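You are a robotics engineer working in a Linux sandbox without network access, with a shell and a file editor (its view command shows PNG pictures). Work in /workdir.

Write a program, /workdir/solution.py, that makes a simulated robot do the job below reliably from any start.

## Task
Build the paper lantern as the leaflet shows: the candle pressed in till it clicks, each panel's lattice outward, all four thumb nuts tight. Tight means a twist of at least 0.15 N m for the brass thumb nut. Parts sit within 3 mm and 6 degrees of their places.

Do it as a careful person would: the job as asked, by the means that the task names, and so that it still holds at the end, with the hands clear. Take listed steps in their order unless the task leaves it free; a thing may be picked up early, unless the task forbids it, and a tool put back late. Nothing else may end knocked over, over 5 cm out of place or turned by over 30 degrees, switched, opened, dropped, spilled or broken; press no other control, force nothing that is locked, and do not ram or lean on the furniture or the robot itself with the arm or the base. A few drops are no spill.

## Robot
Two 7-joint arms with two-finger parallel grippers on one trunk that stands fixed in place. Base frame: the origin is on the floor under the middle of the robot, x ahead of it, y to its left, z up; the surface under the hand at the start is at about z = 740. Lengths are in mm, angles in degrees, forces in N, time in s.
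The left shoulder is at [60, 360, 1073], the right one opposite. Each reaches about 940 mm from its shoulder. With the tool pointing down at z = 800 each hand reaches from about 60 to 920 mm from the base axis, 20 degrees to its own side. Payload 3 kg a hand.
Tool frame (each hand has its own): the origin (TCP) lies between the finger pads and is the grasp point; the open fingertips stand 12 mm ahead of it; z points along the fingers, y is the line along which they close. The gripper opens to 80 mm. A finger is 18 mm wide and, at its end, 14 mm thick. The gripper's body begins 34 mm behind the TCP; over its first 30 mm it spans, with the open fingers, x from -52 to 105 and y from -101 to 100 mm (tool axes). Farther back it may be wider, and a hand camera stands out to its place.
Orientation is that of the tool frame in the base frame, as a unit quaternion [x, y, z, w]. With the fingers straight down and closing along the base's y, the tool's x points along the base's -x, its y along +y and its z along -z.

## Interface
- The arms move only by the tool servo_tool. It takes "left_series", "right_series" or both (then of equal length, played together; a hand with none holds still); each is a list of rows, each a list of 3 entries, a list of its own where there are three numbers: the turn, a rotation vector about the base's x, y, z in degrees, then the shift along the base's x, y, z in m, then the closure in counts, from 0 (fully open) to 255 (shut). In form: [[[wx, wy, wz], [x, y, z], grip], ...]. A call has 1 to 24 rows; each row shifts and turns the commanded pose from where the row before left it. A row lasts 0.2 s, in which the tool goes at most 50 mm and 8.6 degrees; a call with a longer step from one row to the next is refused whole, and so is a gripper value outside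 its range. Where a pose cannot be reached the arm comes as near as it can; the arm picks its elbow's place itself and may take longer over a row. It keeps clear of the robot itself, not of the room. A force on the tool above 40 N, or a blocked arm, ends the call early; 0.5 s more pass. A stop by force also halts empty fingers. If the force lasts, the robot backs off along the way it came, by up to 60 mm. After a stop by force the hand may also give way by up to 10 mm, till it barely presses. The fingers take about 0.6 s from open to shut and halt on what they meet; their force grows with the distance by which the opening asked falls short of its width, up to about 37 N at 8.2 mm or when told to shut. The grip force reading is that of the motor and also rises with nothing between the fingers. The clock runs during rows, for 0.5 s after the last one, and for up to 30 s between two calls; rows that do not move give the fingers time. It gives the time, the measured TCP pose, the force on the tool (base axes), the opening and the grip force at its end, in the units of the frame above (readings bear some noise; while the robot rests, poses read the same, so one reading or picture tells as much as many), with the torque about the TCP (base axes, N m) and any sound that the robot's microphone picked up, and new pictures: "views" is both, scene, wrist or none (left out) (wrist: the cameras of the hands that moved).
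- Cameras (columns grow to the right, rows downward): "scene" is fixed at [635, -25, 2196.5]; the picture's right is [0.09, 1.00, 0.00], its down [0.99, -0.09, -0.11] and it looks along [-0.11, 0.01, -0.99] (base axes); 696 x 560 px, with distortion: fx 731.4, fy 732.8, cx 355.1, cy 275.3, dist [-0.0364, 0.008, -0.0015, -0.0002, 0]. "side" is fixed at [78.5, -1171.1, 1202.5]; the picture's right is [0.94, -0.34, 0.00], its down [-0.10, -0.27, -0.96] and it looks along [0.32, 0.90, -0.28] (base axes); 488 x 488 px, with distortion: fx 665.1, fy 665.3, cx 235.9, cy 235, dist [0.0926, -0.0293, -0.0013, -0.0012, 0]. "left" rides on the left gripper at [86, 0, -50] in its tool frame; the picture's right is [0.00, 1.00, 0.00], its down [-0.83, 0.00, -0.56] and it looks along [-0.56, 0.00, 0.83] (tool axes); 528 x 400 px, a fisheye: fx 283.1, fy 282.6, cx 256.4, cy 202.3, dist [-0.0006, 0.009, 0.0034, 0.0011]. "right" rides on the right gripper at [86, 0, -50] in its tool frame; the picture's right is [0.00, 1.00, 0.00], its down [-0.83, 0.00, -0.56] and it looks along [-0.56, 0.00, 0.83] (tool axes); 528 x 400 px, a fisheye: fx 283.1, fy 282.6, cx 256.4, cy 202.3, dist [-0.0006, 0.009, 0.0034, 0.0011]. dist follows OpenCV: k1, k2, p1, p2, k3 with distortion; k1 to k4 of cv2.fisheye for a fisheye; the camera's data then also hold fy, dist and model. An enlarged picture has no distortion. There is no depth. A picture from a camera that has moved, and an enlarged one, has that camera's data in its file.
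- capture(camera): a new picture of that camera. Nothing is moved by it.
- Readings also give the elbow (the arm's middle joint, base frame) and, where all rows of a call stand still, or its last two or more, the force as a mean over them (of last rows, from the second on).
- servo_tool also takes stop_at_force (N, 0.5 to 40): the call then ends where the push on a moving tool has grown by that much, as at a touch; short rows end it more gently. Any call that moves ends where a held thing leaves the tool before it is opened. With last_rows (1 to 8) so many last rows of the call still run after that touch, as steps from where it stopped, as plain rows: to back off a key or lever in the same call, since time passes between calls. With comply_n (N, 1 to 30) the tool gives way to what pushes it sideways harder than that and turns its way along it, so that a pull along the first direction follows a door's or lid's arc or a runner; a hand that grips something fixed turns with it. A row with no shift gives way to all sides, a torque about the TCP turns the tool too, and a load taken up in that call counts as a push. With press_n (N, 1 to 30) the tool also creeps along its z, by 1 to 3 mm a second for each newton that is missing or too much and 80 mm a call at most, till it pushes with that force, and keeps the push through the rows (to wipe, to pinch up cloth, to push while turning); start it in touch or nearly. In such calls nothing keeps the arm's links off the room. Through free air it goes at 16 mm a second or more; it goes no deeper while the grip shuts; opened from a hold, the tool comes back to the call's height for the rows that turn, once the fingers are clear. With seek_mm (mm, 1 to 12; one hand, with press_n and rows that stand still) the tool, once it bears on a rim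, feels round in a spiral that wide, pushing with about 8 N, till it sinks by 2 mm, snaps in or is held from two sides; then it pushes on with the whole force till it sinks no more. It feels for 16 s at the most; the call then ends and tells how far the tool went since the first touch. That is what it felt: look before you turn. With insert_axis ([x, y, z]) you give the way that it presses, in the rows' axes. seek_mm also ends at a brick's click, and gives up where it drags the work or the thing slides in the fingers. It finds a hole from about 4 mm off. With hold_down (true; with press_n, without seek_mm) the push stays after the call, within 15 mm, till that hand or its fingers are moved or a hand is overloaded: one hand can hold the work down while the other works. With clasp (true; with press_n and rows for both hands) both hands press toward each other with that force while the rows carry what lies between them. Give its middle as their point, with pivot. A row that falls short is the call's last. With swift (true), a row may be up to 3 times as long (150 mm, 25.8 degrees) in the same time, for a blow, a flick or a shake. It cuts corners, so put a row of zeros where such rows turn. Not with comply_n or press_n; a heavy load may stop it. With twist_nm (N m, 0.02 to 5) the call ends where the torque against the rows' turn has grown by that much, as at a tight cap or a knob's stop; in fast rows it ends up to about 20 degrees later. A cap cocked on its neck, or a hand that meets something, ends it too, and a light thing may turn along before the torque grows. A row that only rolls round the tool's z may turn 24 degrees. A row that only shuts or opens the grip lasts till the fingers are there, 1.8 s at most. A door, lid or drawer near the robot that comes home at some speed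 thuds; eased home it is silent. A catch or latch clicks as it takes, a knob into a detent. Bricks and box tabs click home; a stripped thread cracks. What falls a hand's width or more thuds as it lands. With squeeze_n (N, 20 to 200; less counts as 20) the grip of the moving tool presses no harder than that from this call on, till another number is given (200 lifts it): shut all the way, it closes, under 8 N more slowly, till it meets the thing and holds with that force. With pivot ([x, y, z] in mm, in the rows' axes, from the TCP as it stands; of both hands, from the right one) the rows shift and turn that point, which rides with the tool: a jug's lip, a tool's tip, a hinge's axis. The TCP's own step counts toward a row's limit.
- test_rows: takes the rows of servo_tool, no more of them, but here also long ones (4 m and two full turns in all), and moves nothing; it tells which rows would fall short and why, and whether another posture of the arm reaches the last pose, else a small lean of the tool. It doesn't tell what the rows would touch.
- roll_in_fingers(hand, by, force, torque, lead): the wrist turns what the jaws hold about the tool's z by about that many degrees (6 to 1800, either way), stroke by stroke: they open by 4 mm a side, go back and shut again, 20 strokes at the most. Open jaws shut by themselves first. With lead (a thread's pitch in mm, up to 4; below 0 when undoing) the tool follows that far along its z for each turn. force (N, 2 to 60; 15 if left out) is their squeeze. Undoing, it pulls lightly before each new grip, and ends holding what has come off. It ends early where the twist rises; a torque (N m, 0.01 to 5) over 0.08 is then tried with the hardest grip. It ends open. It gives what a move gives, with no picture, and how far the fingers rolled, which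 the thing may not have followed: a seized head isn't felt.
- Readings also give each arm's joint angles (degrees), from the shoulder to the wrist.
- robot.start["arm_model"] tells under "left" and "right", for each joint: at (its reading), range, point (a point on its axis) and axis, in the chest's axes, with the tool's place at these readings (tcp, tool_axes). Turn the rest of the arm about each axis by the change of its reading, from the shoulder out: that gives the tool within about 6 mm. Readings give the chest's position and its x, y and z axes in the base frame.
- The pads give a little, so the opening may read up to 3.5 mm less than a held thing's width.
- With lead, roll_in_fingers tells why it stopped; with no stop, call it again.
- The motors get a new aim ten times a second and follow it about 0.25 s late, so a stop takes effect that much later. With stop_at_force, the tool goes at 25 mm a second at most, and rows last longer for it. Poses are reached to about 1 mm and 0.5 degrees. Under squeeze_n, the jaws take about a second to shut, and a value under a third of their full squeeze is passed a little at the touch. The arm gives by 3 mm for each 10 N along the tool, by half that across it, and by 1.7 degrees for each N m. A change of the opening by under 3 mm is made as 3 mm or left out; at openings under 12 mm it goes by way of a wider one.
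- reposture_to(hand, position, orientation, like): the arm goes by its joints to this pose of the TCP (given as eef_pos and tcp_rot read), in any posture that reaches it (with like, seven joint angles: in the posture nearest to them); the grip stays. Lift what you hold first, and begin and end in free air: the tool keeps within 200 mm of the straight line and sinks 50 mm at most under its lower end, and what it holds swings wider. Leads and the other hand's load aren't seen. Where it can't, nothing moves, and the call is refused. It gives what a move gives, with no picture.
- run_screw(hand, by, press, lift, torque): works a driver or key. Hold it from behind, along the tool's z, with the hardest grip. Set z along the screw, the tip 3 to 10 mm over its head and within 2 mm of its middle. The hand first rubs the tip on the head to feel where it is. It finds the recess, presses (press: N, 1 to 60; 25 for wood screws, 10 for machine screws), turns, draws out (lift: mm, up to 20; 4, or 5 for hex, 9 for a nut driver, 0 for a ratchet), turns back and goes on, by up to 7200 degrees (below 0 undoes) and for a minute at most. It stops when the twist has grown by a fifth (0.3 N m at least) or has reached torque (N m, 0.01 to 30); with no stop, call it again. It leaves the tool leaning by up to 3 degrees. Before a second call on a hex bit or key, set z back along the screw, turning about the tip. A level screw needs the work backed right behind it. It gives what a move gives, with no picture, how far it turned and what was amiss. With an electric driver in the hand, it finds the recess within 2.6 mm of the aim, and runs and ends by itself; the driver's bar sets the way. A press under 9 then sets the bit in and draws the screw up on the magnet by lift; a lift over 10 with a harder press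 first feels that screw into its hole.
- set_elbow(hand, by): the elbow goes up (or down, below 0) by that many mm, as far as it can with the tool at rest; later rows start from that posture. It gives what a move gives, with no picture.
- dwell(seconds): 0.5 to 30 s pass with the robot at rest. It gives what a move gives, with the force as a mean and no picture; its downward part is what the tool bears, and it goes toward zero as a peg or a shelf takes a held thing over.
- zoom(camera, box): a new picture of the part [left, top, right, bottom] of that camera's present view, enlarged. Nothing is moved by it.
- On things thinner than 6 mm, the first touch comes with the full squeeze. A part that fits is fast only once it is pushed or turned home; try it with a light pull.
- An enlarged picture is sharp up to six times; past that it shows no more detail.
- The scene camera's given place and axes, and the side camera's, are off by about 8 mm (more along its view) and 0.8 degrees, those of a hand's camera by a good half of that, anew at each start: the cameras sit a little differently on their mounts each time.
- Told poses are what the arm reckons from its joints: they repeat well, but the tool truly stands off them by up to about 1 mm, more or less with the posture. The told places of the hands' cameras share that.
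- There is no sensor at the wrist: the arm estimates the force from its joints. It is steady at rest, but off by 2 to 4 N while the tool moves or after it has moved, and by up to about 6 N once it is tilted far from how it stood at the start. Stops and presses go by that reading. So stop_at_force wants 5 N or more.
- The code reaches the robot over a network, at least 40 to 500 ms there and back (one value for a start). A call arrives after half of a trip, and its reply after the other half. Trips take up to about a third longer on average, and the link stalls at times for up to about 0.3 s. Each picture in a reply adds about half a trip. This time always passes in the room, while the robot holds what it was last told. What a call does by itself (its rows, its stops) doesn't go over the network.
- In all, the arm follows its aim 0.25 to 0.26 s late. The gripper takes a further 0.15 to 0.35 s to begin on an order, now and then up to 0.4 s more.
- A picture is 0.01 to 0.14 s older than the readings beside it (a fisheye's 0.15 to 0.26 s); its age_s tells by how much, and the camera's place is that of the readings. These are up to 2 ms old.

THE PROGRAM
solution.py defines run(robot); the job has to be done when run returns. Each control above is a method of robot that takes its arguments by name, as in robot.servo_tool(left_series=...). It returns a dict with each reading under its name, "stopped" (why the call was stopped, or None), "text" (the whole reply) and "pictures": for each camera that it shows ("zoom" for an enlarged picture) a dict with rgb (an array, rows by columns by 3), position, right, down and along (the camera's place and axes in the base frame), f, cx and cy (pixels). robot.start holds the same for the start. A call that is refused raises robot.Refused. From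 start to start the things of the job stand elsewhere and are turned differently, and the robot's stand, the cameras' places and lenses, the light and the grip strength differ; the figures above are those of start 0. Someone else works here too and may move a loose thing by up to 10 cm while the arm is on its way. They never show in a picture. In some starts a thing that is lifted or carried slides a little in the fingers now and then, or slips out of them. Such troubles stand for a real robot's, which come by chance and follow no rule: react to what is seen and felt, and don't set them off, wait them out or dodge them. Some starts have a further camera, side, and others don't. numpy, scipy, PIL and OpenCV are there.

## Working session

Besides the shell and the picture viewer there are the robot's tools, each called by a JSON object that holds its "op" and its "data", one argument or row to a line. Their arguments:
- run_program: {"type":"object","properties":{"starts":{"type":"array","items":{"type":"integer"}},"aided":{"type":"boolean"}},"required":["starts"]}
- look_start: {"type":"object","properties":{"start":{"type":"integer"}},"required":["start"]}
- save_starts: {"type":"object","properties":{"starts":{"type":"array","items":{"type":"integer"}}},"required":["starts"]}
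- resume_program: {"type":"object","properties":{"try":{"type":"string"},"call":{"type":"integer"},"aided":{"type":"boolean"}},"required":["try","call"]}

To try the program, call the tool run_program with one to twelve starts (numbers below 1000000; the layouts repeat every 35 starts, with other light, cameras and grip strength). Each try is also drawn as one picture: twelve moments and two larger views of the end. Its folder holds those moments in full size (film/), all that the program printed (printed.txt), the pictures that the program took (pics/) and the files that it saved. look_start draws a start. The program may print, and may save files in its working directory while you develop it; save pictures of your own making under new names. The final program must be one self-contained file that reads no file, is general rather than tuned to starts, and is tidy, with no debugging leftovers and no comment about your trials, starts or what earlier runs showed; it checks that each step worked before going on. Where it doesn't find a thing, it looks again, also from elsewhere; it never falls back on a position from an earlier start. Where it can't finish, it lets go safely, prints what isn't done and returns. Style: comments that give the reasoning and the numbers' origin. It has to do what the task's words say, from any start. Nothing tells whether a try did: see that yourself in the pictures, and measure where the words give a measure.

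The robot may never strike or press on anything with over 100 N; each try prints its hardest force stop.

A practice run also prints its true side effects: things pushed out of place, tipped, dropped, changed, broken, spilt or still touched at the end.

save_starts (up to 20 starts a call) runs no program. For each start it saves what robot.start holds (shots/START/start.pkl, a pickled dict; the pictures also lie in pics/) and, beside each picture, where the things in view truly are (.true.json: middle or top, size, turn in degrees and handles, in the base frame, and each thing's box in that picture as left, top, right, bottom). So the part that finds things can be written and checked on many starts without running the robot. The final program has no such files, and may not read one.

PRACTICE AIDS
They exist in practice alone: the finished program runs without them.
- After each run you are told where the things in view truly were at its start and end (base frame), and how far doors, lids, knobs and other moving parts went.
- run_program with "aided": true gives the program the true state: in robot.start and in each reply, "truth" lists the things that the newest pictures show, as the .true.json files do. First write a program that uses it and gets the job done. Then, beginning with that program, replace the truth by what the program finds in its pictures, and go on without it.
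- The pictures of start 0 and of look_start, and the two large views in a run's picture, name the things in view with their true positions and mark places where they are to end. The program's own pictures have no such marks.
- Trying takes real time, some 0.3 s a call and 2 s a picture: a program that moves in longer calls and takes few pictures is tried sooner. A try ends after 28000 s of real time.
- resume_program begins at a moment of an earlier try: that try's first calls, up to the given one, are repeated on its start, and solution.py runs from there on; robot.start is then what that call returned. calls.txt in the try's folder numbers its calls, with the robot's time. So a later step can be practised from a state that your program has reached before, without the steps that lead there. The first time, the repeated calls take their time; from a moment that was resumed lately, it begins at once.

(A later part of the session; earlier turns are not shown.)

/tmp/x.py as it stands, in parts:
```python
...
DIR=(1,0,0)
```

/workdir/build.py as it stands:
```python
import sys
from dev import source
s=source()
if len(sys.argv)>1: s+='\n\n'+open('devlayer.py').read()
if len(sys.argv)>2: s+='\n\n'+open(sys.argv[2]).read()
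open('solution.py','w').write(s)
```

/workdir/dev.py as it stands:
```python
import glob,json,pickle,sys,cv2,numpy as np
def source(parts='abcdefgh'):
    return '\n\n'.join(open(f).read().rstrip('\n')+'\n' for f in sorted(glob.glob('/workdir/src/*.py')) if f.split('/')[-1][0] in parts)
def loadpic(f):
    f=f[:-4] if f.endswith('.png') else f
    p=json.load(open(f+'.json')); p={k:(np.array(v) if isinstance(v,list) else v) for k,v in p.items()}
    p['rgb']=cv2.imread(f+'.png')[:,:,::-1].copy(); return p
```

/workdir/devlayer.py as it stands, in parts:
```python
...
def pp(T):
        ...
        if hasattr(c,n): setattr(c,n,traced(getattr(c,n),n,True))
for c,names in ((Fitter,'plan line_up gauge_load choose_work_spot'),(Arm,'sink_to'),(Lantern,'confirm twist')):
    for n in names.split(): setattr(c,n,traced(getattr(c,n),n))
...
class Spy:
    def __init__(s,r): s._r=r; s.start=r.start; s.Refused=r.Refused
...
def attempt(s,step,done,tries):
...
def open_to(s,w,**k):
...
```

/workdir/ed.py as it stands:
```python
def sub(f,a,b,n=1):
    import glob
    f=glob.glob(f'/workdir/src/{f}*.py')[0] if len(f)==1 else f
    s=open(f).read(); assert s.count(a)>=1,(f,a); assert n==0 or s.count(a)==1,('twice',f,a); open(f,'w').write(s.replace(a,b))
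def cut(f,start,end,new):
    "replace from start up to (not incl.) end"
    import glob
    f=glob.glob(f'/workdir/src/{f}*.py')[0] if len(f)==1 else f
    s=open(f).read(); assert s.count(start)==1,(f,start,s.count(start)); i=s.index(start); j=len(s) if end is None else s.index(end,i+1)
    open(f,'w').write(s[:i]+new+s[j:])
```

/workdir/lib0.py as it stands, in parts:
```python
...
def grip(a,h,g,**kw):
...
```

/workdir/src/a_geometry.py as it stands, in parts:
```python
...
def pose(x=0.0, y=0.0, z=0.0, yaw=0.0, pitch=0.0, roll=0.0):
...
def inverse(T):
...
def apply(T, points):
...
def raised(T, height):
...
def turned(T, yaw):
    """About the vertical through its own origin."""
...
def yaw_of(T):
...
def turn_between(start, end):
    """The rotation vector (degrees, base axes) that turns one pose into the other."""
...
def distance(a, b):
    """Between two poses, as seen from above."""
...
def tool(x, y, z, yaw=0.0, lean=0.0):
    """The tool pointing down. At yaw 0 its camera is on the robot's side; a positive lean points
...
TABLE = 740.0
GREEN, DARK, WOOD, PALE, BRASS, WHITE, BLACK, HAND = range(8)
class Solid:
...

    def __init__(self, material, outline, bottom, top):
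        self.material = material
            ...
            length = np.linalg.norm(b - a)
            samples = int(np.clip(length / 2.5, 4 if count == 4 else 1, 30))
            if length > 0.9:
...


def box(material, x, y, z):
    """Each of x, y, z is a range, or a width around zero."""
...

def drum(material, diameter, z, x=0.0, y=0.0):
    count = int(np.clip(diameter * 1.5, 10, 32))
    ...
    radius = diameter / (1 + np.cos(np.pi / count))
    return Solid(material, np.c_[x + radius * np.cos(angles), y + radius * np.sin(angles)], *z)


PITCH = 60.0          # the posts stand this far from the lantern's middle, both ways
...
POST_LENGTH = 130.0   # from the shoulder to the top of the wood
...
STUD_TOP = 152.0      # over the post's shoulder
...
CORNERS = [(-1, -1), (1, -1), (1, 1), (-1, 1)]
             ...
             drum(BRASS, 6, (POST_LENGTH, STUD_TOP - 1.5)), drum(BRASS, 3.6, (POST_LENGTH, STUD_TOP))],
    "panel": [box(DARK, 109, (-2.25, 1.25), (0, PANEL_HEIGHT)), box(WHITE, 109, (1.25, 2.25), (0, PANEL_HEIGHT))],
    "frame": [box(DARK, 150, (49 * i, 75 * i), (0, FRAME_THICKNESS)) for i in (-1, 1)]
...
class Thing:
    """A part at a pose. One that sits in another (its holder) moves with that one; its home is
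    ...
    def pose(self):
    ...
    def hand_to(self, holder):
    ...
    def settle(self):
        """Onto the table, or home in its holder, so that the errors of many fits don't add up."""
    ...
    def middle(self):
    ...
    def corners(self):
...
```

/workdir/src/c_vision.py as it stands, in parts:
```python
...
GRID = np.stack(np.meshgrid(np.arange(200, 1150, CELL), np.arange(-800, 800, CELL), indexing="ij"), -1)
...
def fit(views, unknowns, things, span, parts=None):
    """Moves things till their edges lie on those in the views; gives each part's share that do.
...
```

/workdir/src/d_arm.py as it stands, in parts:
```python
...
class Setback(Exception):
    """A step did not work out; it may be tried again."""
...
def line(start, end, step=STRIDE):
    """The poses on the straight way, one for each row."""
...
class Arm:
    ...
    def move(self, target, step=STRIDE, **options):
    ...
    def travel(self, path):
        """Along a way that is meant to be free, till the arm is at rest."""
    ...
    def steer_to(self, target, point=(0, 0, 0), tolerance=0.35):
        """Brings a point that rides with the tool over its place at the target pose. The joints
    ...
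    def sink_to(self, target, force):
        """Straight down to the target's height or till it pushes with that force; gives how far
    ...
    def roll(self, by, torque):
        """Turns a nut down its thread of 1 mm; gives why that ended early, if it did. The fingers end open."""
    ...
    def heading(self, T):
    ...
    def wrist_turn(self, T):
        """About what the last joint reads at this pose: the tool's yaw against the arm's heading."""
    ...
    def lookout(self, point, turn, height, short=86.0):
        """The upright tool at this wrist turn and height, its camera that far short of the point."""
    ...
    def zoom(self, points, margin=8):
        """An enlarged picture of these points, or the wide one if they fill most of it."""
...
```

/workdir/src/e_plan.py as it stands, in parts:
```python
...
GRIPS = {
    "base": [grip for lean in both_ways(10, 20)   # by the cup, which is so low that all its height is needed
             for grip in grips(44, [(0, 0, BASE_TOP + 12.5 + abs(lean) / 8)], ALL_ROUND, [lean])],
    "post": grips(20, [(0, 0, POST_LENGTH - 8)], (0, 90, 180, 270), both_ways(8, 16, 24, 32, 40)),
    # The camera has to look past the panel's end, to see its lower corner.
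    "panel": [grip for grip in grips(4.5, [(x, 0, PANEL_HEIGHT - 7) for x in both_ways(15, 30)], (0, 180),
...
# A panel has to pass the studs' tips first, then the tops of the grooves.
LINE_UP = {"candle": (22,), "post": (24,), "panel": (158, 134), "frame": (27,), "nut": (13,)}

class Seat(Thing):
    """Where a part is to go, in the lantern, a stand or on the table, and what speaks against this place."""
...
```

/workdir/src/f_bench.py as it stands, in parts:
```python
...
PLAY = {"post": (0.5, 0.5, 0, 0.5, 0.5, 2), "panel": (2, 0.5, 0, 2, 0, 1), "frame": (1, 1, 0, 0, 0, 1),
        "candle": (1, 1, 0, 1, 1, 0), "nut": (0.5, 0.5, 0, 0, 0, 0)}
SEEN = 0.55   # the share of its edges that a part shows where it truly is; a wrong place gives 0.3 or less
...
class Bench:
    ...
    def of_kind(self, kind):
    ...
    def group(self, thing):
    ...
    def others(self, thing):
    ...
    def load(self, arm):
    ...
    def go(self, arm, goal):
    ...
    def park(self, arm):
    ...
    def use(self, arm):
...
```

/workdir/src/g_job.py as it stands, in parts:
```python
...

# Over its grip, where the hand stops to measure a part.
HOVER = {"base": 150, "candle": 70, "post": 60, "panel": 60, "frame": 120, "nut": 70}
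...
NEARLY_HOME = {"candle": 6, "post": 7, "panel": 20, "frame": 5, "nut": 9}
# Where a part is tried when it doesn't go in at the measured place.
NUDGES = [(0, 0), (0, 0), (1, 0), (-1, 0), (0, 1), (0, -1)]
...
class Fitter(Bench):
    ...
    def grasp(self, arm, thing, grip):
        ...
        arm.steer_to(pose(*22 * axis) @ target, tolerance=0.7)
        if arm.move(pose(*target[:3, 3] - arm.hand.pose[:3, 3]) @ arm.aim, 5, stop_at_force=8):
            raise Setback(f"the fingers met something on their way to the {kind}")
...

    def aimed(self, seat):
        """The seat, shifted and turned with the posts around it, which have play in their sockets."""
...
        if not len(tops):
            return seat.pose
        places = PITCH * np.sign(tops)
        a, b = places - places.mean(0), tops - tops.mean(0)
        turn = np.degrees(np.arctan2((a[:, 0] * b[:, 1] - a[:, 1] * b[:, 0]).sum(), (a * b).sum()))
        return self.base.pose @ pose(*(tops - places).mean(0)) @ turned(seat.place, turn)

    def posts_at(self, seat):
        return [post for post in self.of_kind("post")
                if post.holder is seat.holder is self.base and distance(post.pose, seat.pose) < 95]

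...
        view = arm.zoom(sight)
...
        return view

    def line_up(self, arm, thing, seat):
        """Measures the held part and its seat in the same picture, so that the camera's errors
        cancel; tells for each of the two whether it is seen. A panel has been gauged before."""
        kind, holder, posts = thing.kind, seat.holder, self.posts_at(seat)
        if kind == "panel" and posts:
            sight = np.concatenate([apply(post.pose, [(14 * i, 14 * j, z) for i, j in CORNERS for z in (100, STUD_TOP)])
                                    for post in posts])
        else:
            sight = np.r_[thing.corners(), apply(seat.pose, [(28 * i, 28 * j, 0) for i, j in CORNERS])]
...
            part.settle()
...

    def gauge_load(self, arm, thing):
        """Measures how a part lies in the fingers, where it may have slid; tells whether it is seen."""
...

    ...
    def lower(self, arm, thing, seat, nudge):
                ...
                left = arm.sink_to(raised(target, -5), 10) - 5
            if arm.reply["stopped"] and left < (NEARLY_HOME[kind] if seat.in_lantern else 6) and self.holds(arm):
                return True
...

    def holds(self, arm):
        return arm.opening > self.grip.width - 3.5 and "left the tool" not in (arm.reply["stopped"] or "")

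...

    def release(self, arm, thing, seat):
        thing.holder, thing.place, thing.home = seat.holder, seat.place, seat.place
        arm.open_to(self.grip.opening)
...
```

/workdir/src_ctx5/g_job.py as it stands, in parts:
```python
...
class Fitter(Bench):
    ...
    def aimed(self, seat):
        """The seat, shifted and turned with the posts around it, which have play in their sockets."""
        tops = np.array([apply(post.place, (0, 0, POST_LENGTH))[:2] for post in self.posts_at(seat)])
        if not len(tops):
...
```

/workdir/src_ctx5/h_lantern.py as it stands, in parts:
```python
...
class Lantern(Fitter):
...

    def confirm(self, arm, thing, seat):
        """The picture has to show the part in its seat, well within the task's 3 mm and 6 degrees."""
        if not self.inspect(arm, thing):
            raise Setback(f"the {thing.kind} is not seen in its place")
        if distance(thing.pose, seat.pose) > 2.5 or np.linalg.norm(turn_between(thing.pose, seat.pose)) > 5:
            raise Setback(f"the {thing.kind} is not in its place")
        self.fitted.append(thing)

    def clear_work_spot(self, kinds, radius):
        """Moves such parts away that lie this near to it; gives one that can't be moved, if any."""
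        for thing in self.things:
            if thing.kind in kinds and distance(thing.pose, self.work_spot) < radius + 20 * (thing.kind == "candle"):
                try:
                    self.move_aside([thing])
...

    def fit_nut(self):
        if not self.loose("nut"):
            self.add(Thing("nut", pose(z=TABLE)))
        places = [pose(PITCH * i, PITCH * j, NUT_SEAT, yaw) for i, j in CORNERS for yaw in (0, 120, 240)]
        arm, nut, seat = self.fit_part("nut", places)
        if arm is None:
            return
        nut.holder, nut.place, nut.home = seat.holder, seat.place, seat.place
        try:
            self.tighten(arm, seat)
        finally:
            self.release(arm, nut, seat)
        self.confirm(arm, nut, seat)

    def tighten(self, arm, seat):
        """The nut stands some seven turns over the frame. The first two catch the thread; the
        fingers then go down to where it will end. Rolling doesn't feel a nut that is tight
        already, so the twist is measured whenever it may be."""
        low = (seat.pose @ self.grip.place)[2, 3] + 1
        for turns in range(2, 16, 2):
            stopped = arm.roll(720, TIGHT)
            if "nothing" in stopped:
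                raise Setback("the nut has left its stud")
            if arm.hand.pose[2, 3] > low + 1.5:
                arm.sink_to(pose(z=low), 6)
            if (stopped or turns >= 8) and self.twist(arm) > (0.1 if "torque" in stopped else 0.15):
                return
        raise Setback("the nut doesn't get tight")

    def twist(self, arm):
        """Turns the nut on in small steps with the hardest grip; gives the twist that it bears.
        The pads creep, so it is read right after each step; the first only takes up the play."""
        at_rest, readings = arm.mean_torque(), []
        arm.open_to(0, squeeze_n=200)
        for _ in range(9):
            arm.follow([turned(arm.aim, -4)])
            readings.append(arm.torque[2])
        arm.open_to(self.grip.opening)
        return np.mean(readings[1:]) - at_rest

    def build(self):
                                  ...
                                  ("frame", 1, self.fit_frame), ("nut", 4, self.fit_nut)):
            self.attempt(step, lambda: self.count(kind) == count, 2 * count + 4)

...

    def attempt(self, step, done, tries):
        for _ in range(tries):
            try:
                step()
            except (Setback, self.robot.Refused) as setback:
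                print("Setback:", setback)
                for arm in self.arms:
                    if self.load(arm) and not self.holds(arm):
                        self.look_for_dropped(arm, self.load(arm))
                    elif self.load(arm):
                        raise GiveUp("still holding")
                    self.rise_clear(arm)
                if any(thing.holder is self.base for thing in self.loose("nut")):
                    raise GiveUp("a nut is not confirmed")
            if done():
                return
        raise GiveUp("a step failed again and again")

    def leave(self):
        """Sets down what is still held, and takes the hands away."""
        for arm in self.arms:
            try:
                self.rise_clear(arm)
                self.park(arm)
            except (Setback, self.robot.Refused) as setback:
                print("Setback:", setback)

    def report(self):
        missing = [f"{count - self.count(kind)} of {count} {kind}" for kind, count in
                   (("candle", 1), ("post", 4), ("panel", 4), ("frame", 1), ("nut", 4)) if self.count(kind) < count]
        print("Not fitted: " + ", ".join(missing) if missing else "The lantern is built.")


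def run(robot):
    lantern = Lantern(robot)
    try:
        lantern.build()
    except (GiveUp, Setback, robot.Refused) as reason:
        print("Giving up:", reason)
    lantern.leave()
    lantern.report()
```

```bash
cd /workdir
cat > /tmp/e.py <<'EOF'
from ed import *
cut('g','    def aimed(self','    def gauge_load','''    def aimed(self, seat):
        """The seat, shifted and turned with the posts around it, which have play in their sockets."""
        height = POST_LENGTH if seat.place[2, 3] < POST_LENGTH else STUD_TOP
        tops = np.array([apply(post.place, (0, 0, height))[:2] for post in self.posts_at(seat)])
        if not len(tops):
            return seat.pose
        places = PITCH * np.sign(tops)
        a, b = places - places.mean(0), tops - tops.mean(0)
        turn = np.degrees(np.arctan2((a[:, 0] * b[:, 1] - a[:, 1] * b[:, 0]).sum(), (a * b).sum()))
        return self.base.pose @ pose(*(tops - places).mean(0)) @ turned(seat.place, turn)

    def posts_at(self, seat):
        return [post for post in self.of_kind("post")
                if post.holder is seat.holder is self.base and distance(post.pose, seat.pose) < 95]

    def look_across(self, arm, nut, sight):
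        """One view hardly tells how far off a stud is, and the nut has to meet it within 1.5 mm.
        This is a second, from a quarter turn round; the nut has moved since, so it is masked."""
        start = arm.aim
        aside = min((turned(start, turn) for turn in (90, -90)), key=lambda T: abs(arm.wrist_turn(T) + 45))
        arm.travel(line(start, aside))
        view = arm.zoom(sight)
        view.screens.append(Thing("hand", nut.pose, solids=[drum(HAND, 18, (-1, 4)), drum(HAND, 27, (3, 18.5))]))
        arm.travel(line(aside, start))
        return view

    def line_up(self, arm, thing, seat):
        """Measures the held part and its seat in the same picture, so that the camera's errors
        cancel; tells for each of the two whether it is seen. A panel has been gauged before."""
        kind, holder, posts = thing.kind, seat.holder, self.posts_at(seat)
        if kind == "panel" and posts:
            sight = np.concatenate([apply(post.pose, [(14 * i, 14 * j, z) for i, j in CORNERS for z in (100, STUD_TOP)])
                                    for post in posts])
        else:
            sight = np.r_[thing.corners(), apply(seat.pose, [(28 * i, 28 * j, 0) for i, j in CORNERS])]
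        views = [self.look_across(arm, thing, sight)] if kind == "nut" else []
        views.append(arm.zoom(sight))
        loose = posts + [frame for frame in self.of_kind("frame") if frame.holder is holder]
        before = [(part, part.place) for part in (thing, holder, *loose)]
        for part in (holder, *loose):
            part.settle()
        unknowns = [(holder, (2, 2, 2 if len(views) > 1 else 0.4, 0, 0, 1))] + [(part, PLAY[part.kind]) for part in loose]
        if kind != "panel":
            unknowns.append((thing, IN_HAND[kind], arm.hand.pose))
        parts = [thing, *self.group(holder)]
        shares = dict(zip(parts, fit(views, unknowns, self.things, 4, parts)))
        held, there = shares[thing] > SEEN, max(shares[part] for part in posts or [holder]) > SEEN
        holder.settle()
        for part, place in before:
            if not (held if part is thing else there):
                part.place = place
        # The upright candle is seen in shade against the room, but the wide cup forgives a little.
        return held or kind == "candle", there

''')
EOF
python3 /tmp/e.py; cat > x_resume.py <<'EOF'
def load_state(f,robot):
    D=pickle.load(open(f,'rb')); b=Lantern(robot); T=[]
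    for k,p,h,ho,fi in D['things']:
        t=Thing(k,p); t.home=h; T.append(t)
    for t,(k,p,h,ho,fi) in zip(T,D['things']):
        t.holder=None if ho is None else (T[ho] if isinstance(ho,int) else [a.hand for a in b.arms if a.name==ho][0])
        if fi: b.fitted.append(t)
    b.things=T; b.base=b.of_kind('base')[0]
    for a,(m,bal,aim,cl,lens) in zip(b.arms,D['arms']):
        a.mount.pose=m; a.balance=bal; a.closure=cl; a.lens=Lens.__new__(Lens); vars(a.lens).update(lens)
    b.clutter,b.table,b.field,b.work_spot,b.panels_sorted=D['clutter'].astype(float),D['table'],D['field'],D['work'],D['sorted']; b.calibrated=b.surveyed=True
    return b
def truth(robot,cam,name):
    T=robot.capture(camera=cam)['truth']
    if isinstance(T,dict): T=sum(T.values(),[])
    return [t for t in T if name in t['name']]
EOF
cat > e13.py <<'EOF'
def run(robot):
    b=load_state('/workdir/runs/029_start9/step367.pkl',Spy(robot)); a=b.arms[0]; a.closure=255; ST['all']=1
    nut=min(b.loose('nut'),key=lambda t:distance(t.pose,pose(801,-212))); nut.holder=a.hand; nut.place=pose(-.3,0,.2)@inverse(tool(0,0,15))
    b.grip=GRIPS['nut'][0]
    seat=min([Seat(pose(60*i,60*j,NUT_SEAT,y),b.base) for i,j in CORNERS for y in (0,120,240)],key=lambda s:distance(s.pose,nut.pose)+abs(turn_between(s.pose,nut.pose)[2])/10)
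    for k in range(2): print(b.line_up(a,nut,seat),pp(b.aimed(seat)),pp(nut.place))
    T=b.aimed(seat)@inverse(nut.place); post=b.posts_at(seat)[0]
    z=lambda: [t['centre'][2] for t in truth(robot,'right','post') if np.hypot(*(np.array(t['centre'][:2])-post.pose[:2,3]))<20]
    for r in (3.5,3,2.5,2,1.5,1,.5):
        d=T[:3,:3]@np.array(DIR)*r
        a.steer_to(raised(pose(*d)@T,13),nut.place[:3,3],.3); off=apply(inverse(T),a.hand.pose[:3,3])[:2]
        h=a.sink_to(raised(T,-5),6)-5; off2=apply(inverse(T),a.hand.pose[:3,3])[:2]; n=[t['centre'][2] for t in truth(robot,'right','nut') if t['centre'][2]>850]
        a.travel(line(a.aim,raised(a.aim,6),3)); zz=z(); print(r,off,off2,round(h,2),n,zz)
        if zz and zz[0]>838.5: break
EOF
(cat x_resume.py e13.py; echo 'DIR=(1,0,0)') > /tmp/x.py; python3 build.py dev /tmp/x.py
```

```text
(no output)
```

{"op": "resume_program", "data": {
  "try": "029_start9",
  "call": 380,
  "aided": true
}}

```text
start 9: the program ran to its end; ended at 666 s after 36 calls; force stops 0; side effects: lantern knob0 is still touched; picture: runs/031_start9/film.png
truly, at the start (base frame, mm): lantern base middle [636.0, 112.0, 760.0], turned -85.0 degrees; lantern post middle [673.0, -68.0, 835.0], turned -22.0 degrees; paper panel middle [553.0, 282.0, 812.0], turned -78.0 degrees; lantern post middle [651.0, -123.0, 835.0], turned -112.0 degrees; paper panel middle [597.0, 291.0, 812.0], turned -78.0 degrees; lantern post middle [706.0, -146.0, 835.0], turned 68.0 degrees; paper panel middle [632.0, 298.0, 812.0], turned -78.0 degrees; lantern post middle [729.0, -90.0, 835.0], turned 158.0 degrees; paper panel middle [675.0, 307.0, 812.0], turned -78.0 degrees; lantern top frame middle [522.0, 535.0, 747.0],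 turned 13.0 degrees; candle middle [530.0, -149.0, 758.0], turned 158.0 degrees; brass thumb nut middle [802.0, -212.0, 748.0], turned 109.0 degrees; brass thumb nut middle [571.0, -270.0, 748.0], turned 101.0 degrees; brass thumb nut middle [882.0, -149.0, 748.0], turned 68.0 degrees; brass thumb nut middle [774.0, 98.0, 748.0], turned 152.0 degrees; panel stand middle [614.0, 295.0, 753.0], turned -78.0 degrees
truly, at the end (base frame, mm): lantern base middle [475.0, 45.0, 760.0], turned -127.0 degrees; lantern post middle [391.0, 33.0, 837.0], turned -37.0 degrees; paper panel middle [439.0, -3.0, 834.0], turned -37.0 degrees; lantern post middle [463.0, 129.0, 845.0], turned -128.0 degrees; paper panel middle [523.0, 9.0, 834.0], turned 53.0 degrees; lantern post middle [487.0, -39.0, 837.0], turned 53.0 degrees; paper panel middle [512.0, 92.0, 835.0], turned 143.0 degrees; lantern post middle [559.0, 56.0, 837.0], turned 143.0 degrees; paper panel middle [427.0, 81.0, 835.0], turned -127.0 degrees; lantern top frame middle [475.0, 43.0, 911.0], turned -37.0 degrees; candle middle [475.0, 45.0, 800.0], turned 96.0 degrees; brass thumb nut middle [463.0, 128.0, 936.0], turned -172.0 degrees; brass thumb nut middle [662.0, -191.0, 748.0], turned 149.0 degrees; brass thumb nut middle [882.0, -149.0, 748.0], turned 68.0 degrees; brass thumb nut middle [774.0, 98.0, 748.0], turned 152.0 degrees; panel stand middle [614.0, 295.0, 753.0], turned -78.0 degrees
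(np.True_, np.True_) (463.6 130.2 914.0|82.8 0.0 0.0) (0.3 -0.0 15.2|180.0 0.0 180.0)
(np.True_, np.True_) (463.2 130.2 914.0|82.9 0.0 0.0) (0.3 -0.0 15.1|180.0 0.0 180.0)
3.5 [ 3.34 -0.23] [ 3.   -0.59] 6.97 [930.0] [837.0]
3 [3.07 0.01] [ 3.21 -0.51] 6.87 [931.0] [837.0]
2.5 [ 2.29 -0.6 ] [ 2.59 -0.64] 6.97 [931.0] [837.0]
2 [1.98 0.14] [ 1.78 -0.64] 6.17 [930.0] [845.0]
```

```bash
cd /workdir; grep "fit " runs/031_start9/log.txt | cut -c1-220; (cat x_resume.py e13.py; echo 'DIR=(-1,0,0)') > /tmp/x.py; python3 build.py dev /tmp/x.py; python3 mont.py m.png 2 450 runs/031_start9/f*.jpg
```

```text
   4    634 fit 2 nut:1.00 post:0.84 frame:0.67 | base(-1.3 0.4 -0.8|0.2 0.0 0.0) post(-0.2 -1.6 -0.8|2.1 -0.3 0.2) frame(-1.4 0.3 -0.8|-0.0 0.0 0.0) nut(-0.6 -0.0 -0.0|0.0 0.0 0.0) f4_0
   8    642 fit 2 nut:1.00 post:1.00 frame:0.76 | base(-0.5 -0.2 -1.2|0.0 0.0 0.0) post(0.2 -0.6 -1.2|1.9 -0.3 0.1) frame(-0.7 -0.3 -1.2|-0.3 0.0 0.0) nut(-0.1 0.0 0.1|-0.0 0.0 0.0) f8_1
```

{"op": "resume_program", "data": {
  "try": "029_start9",
  "call": 380,
  "aided": true
}}

```text
start 9: the program ran to its end; ended at 676 s after 47 calls; force stops 0; side effects: lantern knob0 is still touched; picture: runs/032_start9/film.png
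truly, at the start (base frame, mm): lantern base middle [636.0, 112.0, 760.0], turned -85.0 degrees; lantern post middle [673.0, -68.0, 835.0], turned -22.0 degrees; paper panel middle [553.0, 282.0, 812.0], turned -78.0 degrees; lantern post middle [651.0, -123.0, 835.0], turned -112.0 degrees; paper panel middle [597.0, 291.0, 812.0], turned -78.0 degrees; lantern post middle [706.0, -146.0, 835.0], turned 68.0 degrees; paper panel middle [632.0, 298.0, 812.0], turned -78.0 degrees; lantern post middle [729.0, -90.0, 835.0], turned 158.0 degrees; paper panel middle [675.0, 307.0, 812.0], turned -78.0 degrees; lantern top frame middle [522.0, 535.0, 747.0], turned 13.0 degrees; candle middle [530.0, -149.0, 758.0], turned 158.0 degrees; brass thumb nut middle [802.0, -212.0, 748.0], turned 109.0 degrees; brass thumb nut middle [571.0, -270.0, 748.0], turned 101.0 degrees; brass thumb nut middle [882.0, -149.0, 748.0], turned 68.0 degrees; brass thumb nut middle [774.0, 98.0, 748.0], turned 152.0 degrees; panel stand middle [614.0, 295.0, 753.0], turned -78.0 degrees
truly, at the end (base frame, mm): lantern base middle [475.0, 45.0, 760.0], turned -127.0 degrees; lantern post middle [391.0, 34.0, 837.0], turned -37.0 degrees; paper panel middle [439.0, -2.0, 834.0], turned -37.0 degrees; lantern post middle [464.0, 130.0, 843.0], turned -127.0 degrees; paper panel middle [523.0, 9.0, 834.0], turned 53.0 degrees; lantern post middle [487.0, -39.0, 837.0], turned 53.0 degrees; paper panel middle [512.0, 93.0, 834.0], turned 143.0 degrees; lantern post middle [560.0, 57.0, 837.0], turned 143.0 degrees; paper panel middle [427.0, 81.0, 835.0], turned -127.0 degrees; lantern top frame middle [475.0, 46.0, 910.0], turned -37.0 degrees; candle middle [475.0, 45.0, 800.0],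 turned 96.0 degrees; brass thumb nut middle [464.0, 132.0, 934.0], turned -173.0 degrees; brass thumb nut middle [662.0, -191.0, 748.0], turned 149.0 degrees; brass thumb nut middle [882.0, -149.0, 748.0], turned 68.0 degrees; brass thumb nut middle [774.0, 98.0, 748.0], turned 152.0 degrees; panel stand middle [614.0, 295.0, 753.0], turned -78.0 degrees
(np.True_, np.True_) (465.5 129.4 914.0|82.5 0.0 0.0) (0.6 -0.0 17.3|-180.0 0.0 -180.0)
(np.True_, np.True_) (462.9 130.1 914.0|82.7 0.0 0.0) (0.9 -0.0 20.5|180.0 0.0 180.0)
3.5 [-2.51 -0.52] [-3.2  -1.24] 6.96 [930.0] [837.0]
3 [-3.    0.35] [-3.62  0.22] 6.86 [930.0] [837.0]
2.5 [-2.18  0.44] [-2.16 -0.17] 6.96 [930.0] [837.0]
2 [-1.97 -0.29] [-1.79 -0.42] 5.06 [929.0] [843.0]
```

View /workdir/m.png

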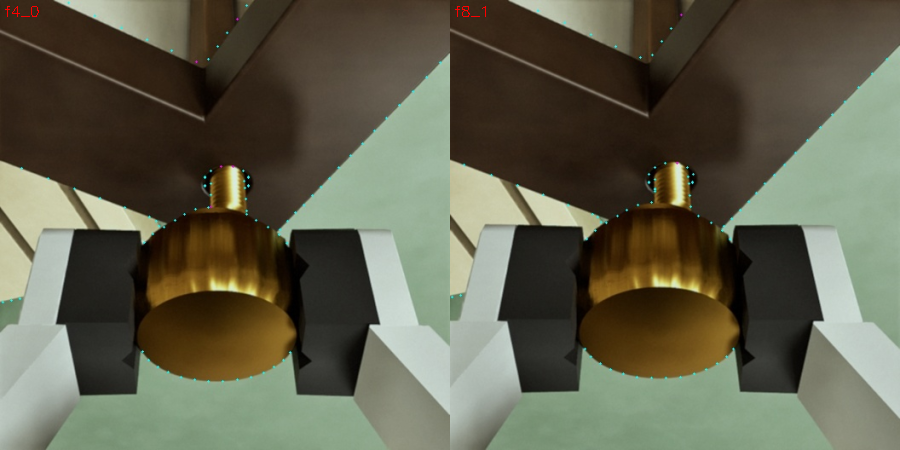

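```bash
cd /workdir; grep "fit " runs/032_start9/log.txt | cut -c1-220; ls runs/032_start9/pics | head -20;  python3 mont.py m.png 3 400 runs/032_start9/f*.jpg $(ls runs/032_start9/pics/*zoom.png | head -1)
```

```text
   4    634 fit 2 nut:0.96 post:0.70 frame:0.80 | base(-1.0 0.2 -0.5|-0.1 0.0 0.0) post(-0.3 -0.7 -0.5|1.8 -0.5 -0.2) frame(-2.0 0.3 -0.5|-0.1 0.0 0.0) nut(-0.9 -0.0 -2.1|-0.0 0.0 0.0) f4_0
   8    642 fit 2 nut:0.97 post:0.73 frame:0.81 | base(-1.0 0.1 -1.1|0.2 0.0 0.0) post(0.2 -1.3 -1.1|0.8 -0.2 0.2) frame(-1.1 0.2 -1.1|0.0 0.0 0.0) nut(-0.2 0.0 -3.2|-0.0 0.0 0.0) f8_1
425_zoom.json
425_zoom.png
427_zoom.json
427_zoom.png
429_zoom.json
429_zoom.png
431_zoom.json
431_zoom.png
433_zoom.json
433_zoom.png
441_right.json
441_right.png
443_right.json
443_right.png
450_right.json
450_right.png
452_right.json
452_right.png
461_right.json
461_right.png
```

View /workdir/m.png

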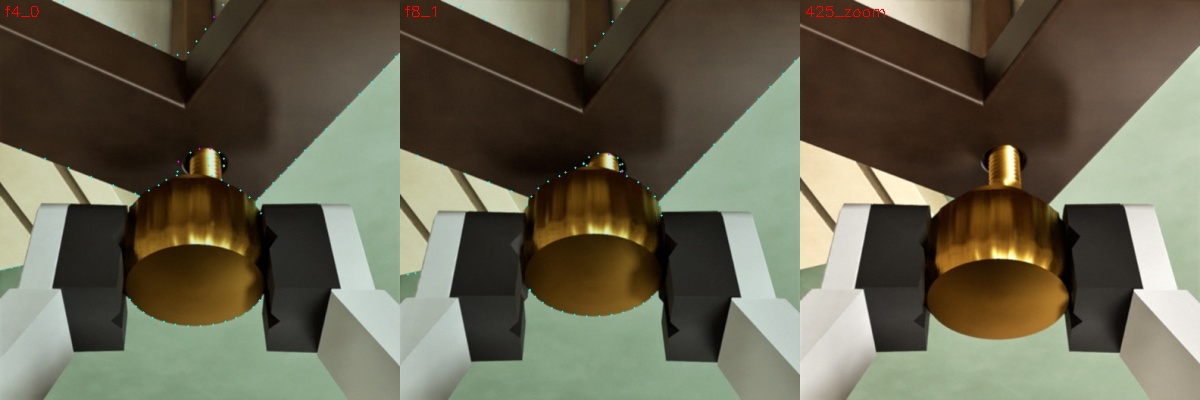

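```bash
cd /workdir
cat > /tmp/e.py <<'EOF'
from ed import *
sub('a','def __init__(self, material, outline, bottom, top):','def __init__(self, material, outline, bottom, top, spacing=2.5):')
sub('a','np.clip(length / 2.5, 4','np.clip(length / spacing, 4')
sub('a','def drum(material, diameter, z, x=0.0, y=0.0):','def drum(material, diameter, z, x=0.0, y=0.0, spacing=2.5):')
sub('a','y + radius * np.sin(angles)], *z)','y + radius * np.sin(angles)], *z, spacing)')
sub('a','''    "panel": [box(DARK''','''    "stud": [drum(BRASS, 6, (POST_LENGTH, STUD_TOP - 1.5), spacing=0.7)],
    "panel": [box(DARK''')
sub('e','"nut": (13,)}','"nut": (16,)}')
sub('g','''        height = POST_LENGTH if seat.place[2, 3] < POST_LENGTH else STUD_TOP
        tops = np.array([apply(post.place, (0, 0, height))[:2]''','''        tops = np.array([apply(post.place, (0, 0, POST_LENGTH))[:2]''')
sub('g','''        holder.settle()
        for part, place in before:
''','''        if kind == "nut":
            there = shares[loose[-1]] > 0.45 and self.find_stud(views, *loose)
        holder.settle()
        for part, place in before:
''')
sub('g','''    def line_up(self''','''    def find_stud(self, views, post, frame):
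        """A stud has 1 mm of play in the frame's hole. Puts the post's model right under it."""
        hole = min((frame.pose @ pose(PITCH * i, PITCH * j) for i, j in CORNERS), key=lambda T: distance(T, post.pose))
        stud = Thing("stud", pose(*hole[:2, 3], post.pose[2, 3], yaw_of(post.pose)))
        share = fit(views, [(stud, (0.7, 0.7, 0, 0, 0, 0))], self.others(post), 2)[0]
        post.pose = stud.pose
        return share > SEEN

    def line_up(self''')
sub('g','''        return held or kind == "candle", there''','''        return held or kind == "candle", there''')
sub('g','''            if arm.reply["stopped"] and left <''','''            if kind == "nut" and seat.in_lantern and ON_THREAD < left < NEARLY_HOME[kind]:
                self.feel_for_stud(arm, target)
            if arm.reply["stopped"] and left <''')
sub('g','''    def holds(self''','''    def feel_for_stud(self, arm, target):
        """The nut may stand on the stud's tip, beside its hole. It is tried all round in steps so
        small that they do no harm if it has caught the thread after all."""
        start = arm.aim
        for step in ((1.5, 0), (-1.5, 0), (0, 1.5), (0, -1.5), (0, 0)):
            arm.travel([raised(arm.aim, 2.5), raised(start @ pose(*step), 2.5)])
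            if arm.sink_to(raised(target, -5), 6) - 5 < ON_THREAD:
                return

    def holds(self''')
sub('g','''# Where a part is tried when''','''ON_THREAD = 6.4   # a nut that has caught its thread has 5 mm to go, one on the stud's tip 7
# Where a part is tried when''')
sub('g','''        if arm.move(pose(*target[:3, 3] - arm''','''        if HOVER[kind] > 100 and not self.measure([arm.zoom(thing.corners())], thing, 3, 0.3):
            raise Setback(f"the {kind} is no longer where it was measured")
        if arm.move(pose(*target[:3, 3] - arm''')
sub('g','''# Over its grip, where the hand stops to measure a part.''','''# Over its grip, where the hand stops to measure a part. A large one is checked again from close by.''')

cut('h','    def confirm(self','    def clear_work_spot','''    def confirm(self, arm, thing, seat):
        """A picture, from here or else from another side, has to show the part in its seat, well
        within the task's 3 mm and 6 degrees. A nut goes where its stud leans."""
        for turn in (None, -60, 40):
            if turn is not None:
                self.go(arm, arm.lookout(thing.middle(), turn, 1020, 120))
            if (self.inspect(arm, thing) and distance(thing.pose, seat.pose) < (5 if thing.kind == "nut" else 2.5)
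                    and np.linalg.norm(turn_between(thing.pose, seat.pose)) < 5):
                self.fitted.append(thing)
                return
        raise Setback(f"the {thing.kind} is not seen in its place")

''')
cut('h','    def fit_nut(self','    def twist(self','''    def fit_nut(self):
        """A nut that has caught its thread is never lifted again: it would pull the post out."""
        if not self.loose("nut"):
            self.add(Thing("nut", pose(z=TABLE)))
        nut = next((nut for nut in self.loose("nut") if nut.holder is self.base), None)
        if nut is None:
            places = [pose(PITCH * i, PITCH * j, NUT_SEAT, yaw) for i, j in CORNERS for yaw in (0, 120, 240)]
            arm, nut, seat = self.fit_part("nut", places)
            if arm is None:
                return
            nut.holder, nut.place, nut.home = seat.holder, seat.place, seat.place
        else:
            arm, seat = self.use(self.nearest_arm(nut.pose)), Seat(nut.home, self.base)
            over = tool(*nut.pose[:2, 3], TABLE + NUT_SEAT + 40, arm.heading(nut.pose))
            arm.open_to(40)
            self.go(arm, over)
            arm.sink_to(raised(over, -20), 6)
        try:
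            self.tighten(arm)
        except Lost:
            self.look_for_dropped(arm, nut)
            raise
        self.release(arm, nut, seat)
        self.confirm(arm, nut, seat)

    def tighten(self, arm):
        """The nut stands some seven turns over the frame. The first two catch the thread; the
        fingers then go down to where it will end. Rolling doesn't feel a nut that is tight
        already, so the twist is measured whenever it may be."""
        low = TABLE + NUT_SEAT + 16
        for turns in range(2, 16, 2):
            stopped = arm.roll(720, TIGHT)
            if "nothing" in stopped:
                raise Lost("the nut has left its stud")
            if arm.hand.pose[2, 3] > low + 1.5:
                arm.sink_to(pose(z=low), 6)
            if (stopped or turns >= 8) and self.twist(arm) > (0.1 if "torque" in stopped and turns > 4 else 0.15):
                return
        raise Setback("the nut doesn't get tight")

''')
cut('h','    def attempt(self','    def report(self','''    def attempt(self, step, done, tries):
        for _ in range(tries):
            try:
                self.free_hands()
                step()
            except (Setback, self.robot.Refused) as setback:
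                print("Setback:", setback)
            if done():
                return
        raise GiveUp("a step failed again and again")

    def free_hands(self):
        """After a setback: finds what has been dropped, puts back what is held, and rises clear."""
        for arm in self.arms:
            thing = self.load(arm)
            if thing is not None and not self.holds(arm):
                self.look_for_dropped(arm, thing)
            elif thing is not None:
                self.rise_clear(arm)
                self.put(arm, thing, self.origin)
                self.release(arm, thing, self.origin)
            self.rise_clear(arm)

    def let_go(self, arm):
        """What is still held is lowered onto a free patch of the table and left there."""
        thing = self.load(arm)
        if thing is not None and self.holds(arm):
            self.rise_clear(arm)
            edge, low, tall = self.clearance(thing)
            reach = np.linalg.norm(GRID - arm.shoulder[:2], axis=-1)
            merit = np.min([edge, low, tall - 40, reach - 300, 750 - reach], 0)
            self.go(arm, pose(*GRID[np.unravel_index(merit.argmax(), merit.shape)] - thing.middle()[:2]) @ arm.aim)
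            arm.sink_to(raised(arm.aim, TABLE - 5 - thing.corners()[:, 2].min()), 6)
            arm.open_to(self.grip.opening)
        if thing is not None:
            thing.hand_to(None)

    def leave(self):
        for arm in self.arms:
            try:
                self.let_go(arm)
                self.rise_clear(arm)
                self.park(arm)
            except (Setback, self.robot.Refused) as setback:
                print("Setback:", setback)

''')
cut('h','    def report(self','def run(robot)','''    def report(self):
        missing = [f"{count - self.count(kind)} of {count} {name}" for kind, count, name in
                   (("candle", 1, "candle"), ("post", 4, "posts"), ("panel", 4, "panels"), ("frame", 1, "top frame"),
                    ("nut", 4, "thumb nuts")) if self.count(kind) < count]
        print("Not done, left to fit: " + ", ".join(missing) if missing else "The lantern is built.")


''')
sub('h','''        self.attempt(step, lambda: self.count(kind) == count, 2 * count + 4)''','''        self.attempt(step, lambda: self.count(kind) == count, 3 * count + 5)''')
sub('g','''    def release(self, arm, thing, seat):
        thing.holder''','''    def release(self, arm, thing, seat):
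        thing.holder''')
sub('/workdir/devlayer.py',"'plan line_up gauge_load choose_work_spot'","'plan line_up gauge_load choose_work_spot feel_for_stud'")
EOF
python3 /tmp/e.py; cat > e13.py <<'EOF'
def run(robot):
    b=load_state('/workdir/runs/029_start9/step367.pkl',Spy(robot)); a=b.arms[0]; a.closure=255; ST['all']=1
    nut=min(b.loose('nut'),key=lambda t:distance(t.pose,pose(801,-212))); nut.holder=a.hand; nut.place=pose(-.3,0,.2)@inverse(tool(0,0,15))
    b.grip=GRIPS['nut'][0]
    seat=min([Seat(pose(60*i,60*j,NUT_SEAT,y),b.base) for i,j in CORNERS for y in (0,120,240)],key=lambda s:distance(s.pose,nut.pose)+abs(turn_between(s.pose,nut.pose)[2])/10)
    a.travel([raised(a.aim,3)])
    for k in range(2): print(b.line_up(a,nut,seat),pp(b.aimed(seat)),pp(nut.place))
    print(b.lower(a,nut,seat,(2,2)))
    print([t['centre'] for t in truth(robot,'right','nut')])
    a.travel(line(a.aim,raised(a.aim,6),3)); print([t['centre'] for t in truth(robot,'right','post')])
EOF
cat x_resume.py e13.py > /tmp/x.py; python3 build.py dev /tmp/x.py
```

```text
(no output)
```

{"op": "resume_program", "data": {
  "try": "029_start9",
  "call": 380,
  "aided": true
}}

```text
start 9: the program ran to its end; ended at 665 s after 27 calls; force stops 0; side effects: lantern knob0 is still touched; picture: runs/033_start9/film.png
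truly, at the start (base frame, mm): lantern base middle [636.0, 112.0, 760.0], turned -85.0 degrees; lantern post middle [673.0, -68.0, 835.0], turned -22.0 degrees; paper panel middle [553.0, 282.0, 812.0], turned -78.0 degrees; lantern post middle [651.0, -123.0, 835.0], turned -112.0 degrees; paper panel middle [597.0, 291.0, 812.0], turned -78.0 degrees; lantern post middle [706.0, -146.0, 835.0], turned 68.0 degrees; paper panel middle [632.0, 298.0, 812.0], turned -78.0 degrees; lantern post middle [729.0, -90.0, 835.0], turned 158.0 degrees; paper panel middle [675.0, 307.0, 812.0], turned -78.0 degrees; lantern top frame middle [522.0, 535.0, 747.0], turned 13.0 degrees; candle middle [530.0, -149.0, 758.0], turned 158.0 degrees; brass thumb nut middle [802.0, -212.0, 748.0], turned 109.0 degrees; brass thumb nut middle [571.0, -270.0, 748.0], turned 101.0 degrees; brass thumb nut middle [882.0, -149.0, 748.0], turned 68.0 degrees; brass thumb nut middle [774.0, 98.0, 748.0], turned 152.0 degrees; panel stand middle [614.0, 295.0, 753.0], turned -78.0 degrees
truly, at the end (base frame, mm): lantern base middle [476.0, 45.0, 760.0], turned -127.0 degrees; lantern post middle [391.0, 34.0, 837.0], turned -37.0 degrees; paper panel middle [439.0, -2.0, 834.0], turned -37.0 degrees; lantern post middle [464.0, 130.0, 842.0], turned -128.0 degrees; paper panel middle [523.0, 10.0, 834.0], turned 53.0 degrees; lantern post middle [487.0, -38.0, 837.0], turned 53.0 degrees; paper panel middle [512.0, 93.0, 834.0], turned 143.0 degrees; lantern post middle [560.0, 57.0, 837.0], turned 143.0 degrees; paper panel middle [427.0, 82.0, 835.0], turned -127.0 degrees; lantern top frame middle [475.0, 47.0, 910.0], turned -38.0 degrees; candle middle [476.0, 45.0, 800.0],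 turned 96.0 degrees; brass thumb nut middle [464.0, 131.0, 934.0], turned -172.0 degrees; brass thumb nut middle [662.0, -191.0, 748.0], turned 149.0 degrees; brass thumb nut middle [882.0, -149.0, 748.0], turned 68.0 degrees; brass thumb nut middle [774.0, 98.0, 748.0], turned 152.0 degrees; panel stand middle [614.0, 295.0, 753.0], turned -78.0 degrees
(np.True_, np.True_) (463.4 130.6 914.0|82.8 0.0 0.0) (0.5 -0.0 17.8|-180.0 0.0 -180.0)
(np.True_, np.True_) (463.2 129.9 914.0|82.8 0.0 0.0) (0.5 -0.0 17.8|-180.0 0.0 -180.0)
True
[[464.0, 131.0, 929.0], [662.0, -191.0, 748.0], [882.0, -149.0, 748.0], [774.0, 98.0, 748.0]]
[[391.0, 34.0, 837.0], [464.0, 130.0, 842.0], [487.0, -38.0, 837.0], [560.0, 57.0, 837.0]]
```

```bash
cd /workdir; grep -v "^.\{12\}end\|mount" runs/033_start9/log.txt | cut -c1-200
```

```text
   5    635 fit 2 nut:0.90 post:0.95 frame:0.69 | base(-1.8 0.8 -1.3|0.2 0.0 0.0) post(-0.7 -2.1 -1.3|1.8 -0.2 0.2) frame(-1.9 0.6 -1.3|0.0 0.0 0.0) nut(-0.8 -0.0 -2.6|-0.0 0.0 -0.0) f5_0
   5    635 fit 2 stud:0.94 | stud(-0.7 -0.5 0.0|-0.0 0.0 0.0) f5_1
   5    635 line_up  right nut(465.2 128.7 925.9|82.8 0.2 -0.0) seat(463.4 129.7 914.0|82.8 0.0 0.0) => True True
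   9    642 fit 2 nut:0.96 post:0.95 frame:0.88 | base(-0.3 -0.5 -0.6|0.0 0.0 0.0) post(0.5 -0.3 -0.6|1.7 -0.2 0.0) frame(-0.4 -0.6 -0.6|-0.4 0.0 0.0) nut(0.1 0.0 -0.0|0.0 0.0 -0.0) f9_2
   9    642 fit 2 stud:1.00 | stud(-0.3 -0.3 0.0|0.0 0.0 0.0) f9_3
   9    642 line_up  right nut(465.1 128.9 926.4|82.7 0.1 0.2) seat(462.9 129.5 914.0|82.8 0.0 0.0) => True True
   9    642 > lower  right nut(465.1 128.9 926.4|82.7 0.1 0.2) seat(462.9 129.5 914.0|82.8 0.0 0.0) 2 2
  13    650   fit 2 nut:0.96 post:0.95 frame:0.87 | base(-0.3 -0.4 -1.3|-0.2 0.0 0.0) post(0.2 -0.1 -1.3|1.4 -0.3 -0.0) frame(-0.5 -0.5 -1.3|-0.7 0.0 0.0) nut(-0.1 0.0 0.1|-0.0 0.0 0.0) f13_4
  13    650   fit 2 stud:0.88 | stud(-0.3 -0.3 0.0|-0.0 0.0 0.0) f13_5
  13    650   line_up  right nut(465.4 128.7 926.0|82.4 -0.1 0.2) seat(462.7 129.4 914.0|82.6 0.0 0.0) => True True
  15    652   steer 2 miss [-0.22 -0.17  0.21] lag [-0.39  0.05  0.32] q7 -13.9 -32 stretch 554
  16    654   touch stopped in row 4 (  F [-2.1, 0.1, 2.3] T [0.04, -0.3, 0.06] o 23.0
  16    654   sink_to right (461.5 132.7 926.7|-97.4 0.0 -180.0) 6 => 11.99
  18    656   touch stopped in row 2 (  F [-0.8, 1.2, 2.2] T [-0.02, -0.12, 0.05] o 23.0
  18    656   sink_to right (461.5 132.7 926.7|-97.4 0.0 -180.0) 6 => 12.09
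  20    658   touch stopped in row 3 (  F [-1.8, 0.0, 2.4] T [0.1, -0.27, 0.08] o 23.0
  20    658   sink_to right (461.5 132.7 926.7|-97.4 0.0 -180.0) 6 => 12.09
  22    661   touch stopped in row 3 (  F [-0.1, 0.8, 2.4] T [-0.03, -0.14, 0.07] o 23.0
  22    661   sink_to right (461.5 132.7 926.7|-97.4 0.0 -180.0) 6 => 11.99
  24    663   touch stopped in row 3 (  F [-1.8, 1.5, 2.4] T [-0.11, -0.06, 0.17] o 23.0
  24    663   sink_to right (461.5 132.7 926.7|-97.4 0.0 -180.0) 6 => 9.79
  24    663   feel_for_stud  right (461.5 132.7 931.7|-97.4 0.0 -180.0) => None
  24    663 lower => True
```

```bash
cd /workdir; python3 t_d2.py 16 25 28 2>&1 | cut -c1-420; python3 - <<'EOF'
import cv2,numpy as np
ims=[cv2.imread(f'shots/{i}/pics/000_scene.png') for i in (16,25,28)]
cv2.imwrite('m.png',np.hstack([cv2.resize(im[200:560,0:480],None,fx=1.1,fy=1.1) for im in ims]))
EOF
```

```text
(no output)
```

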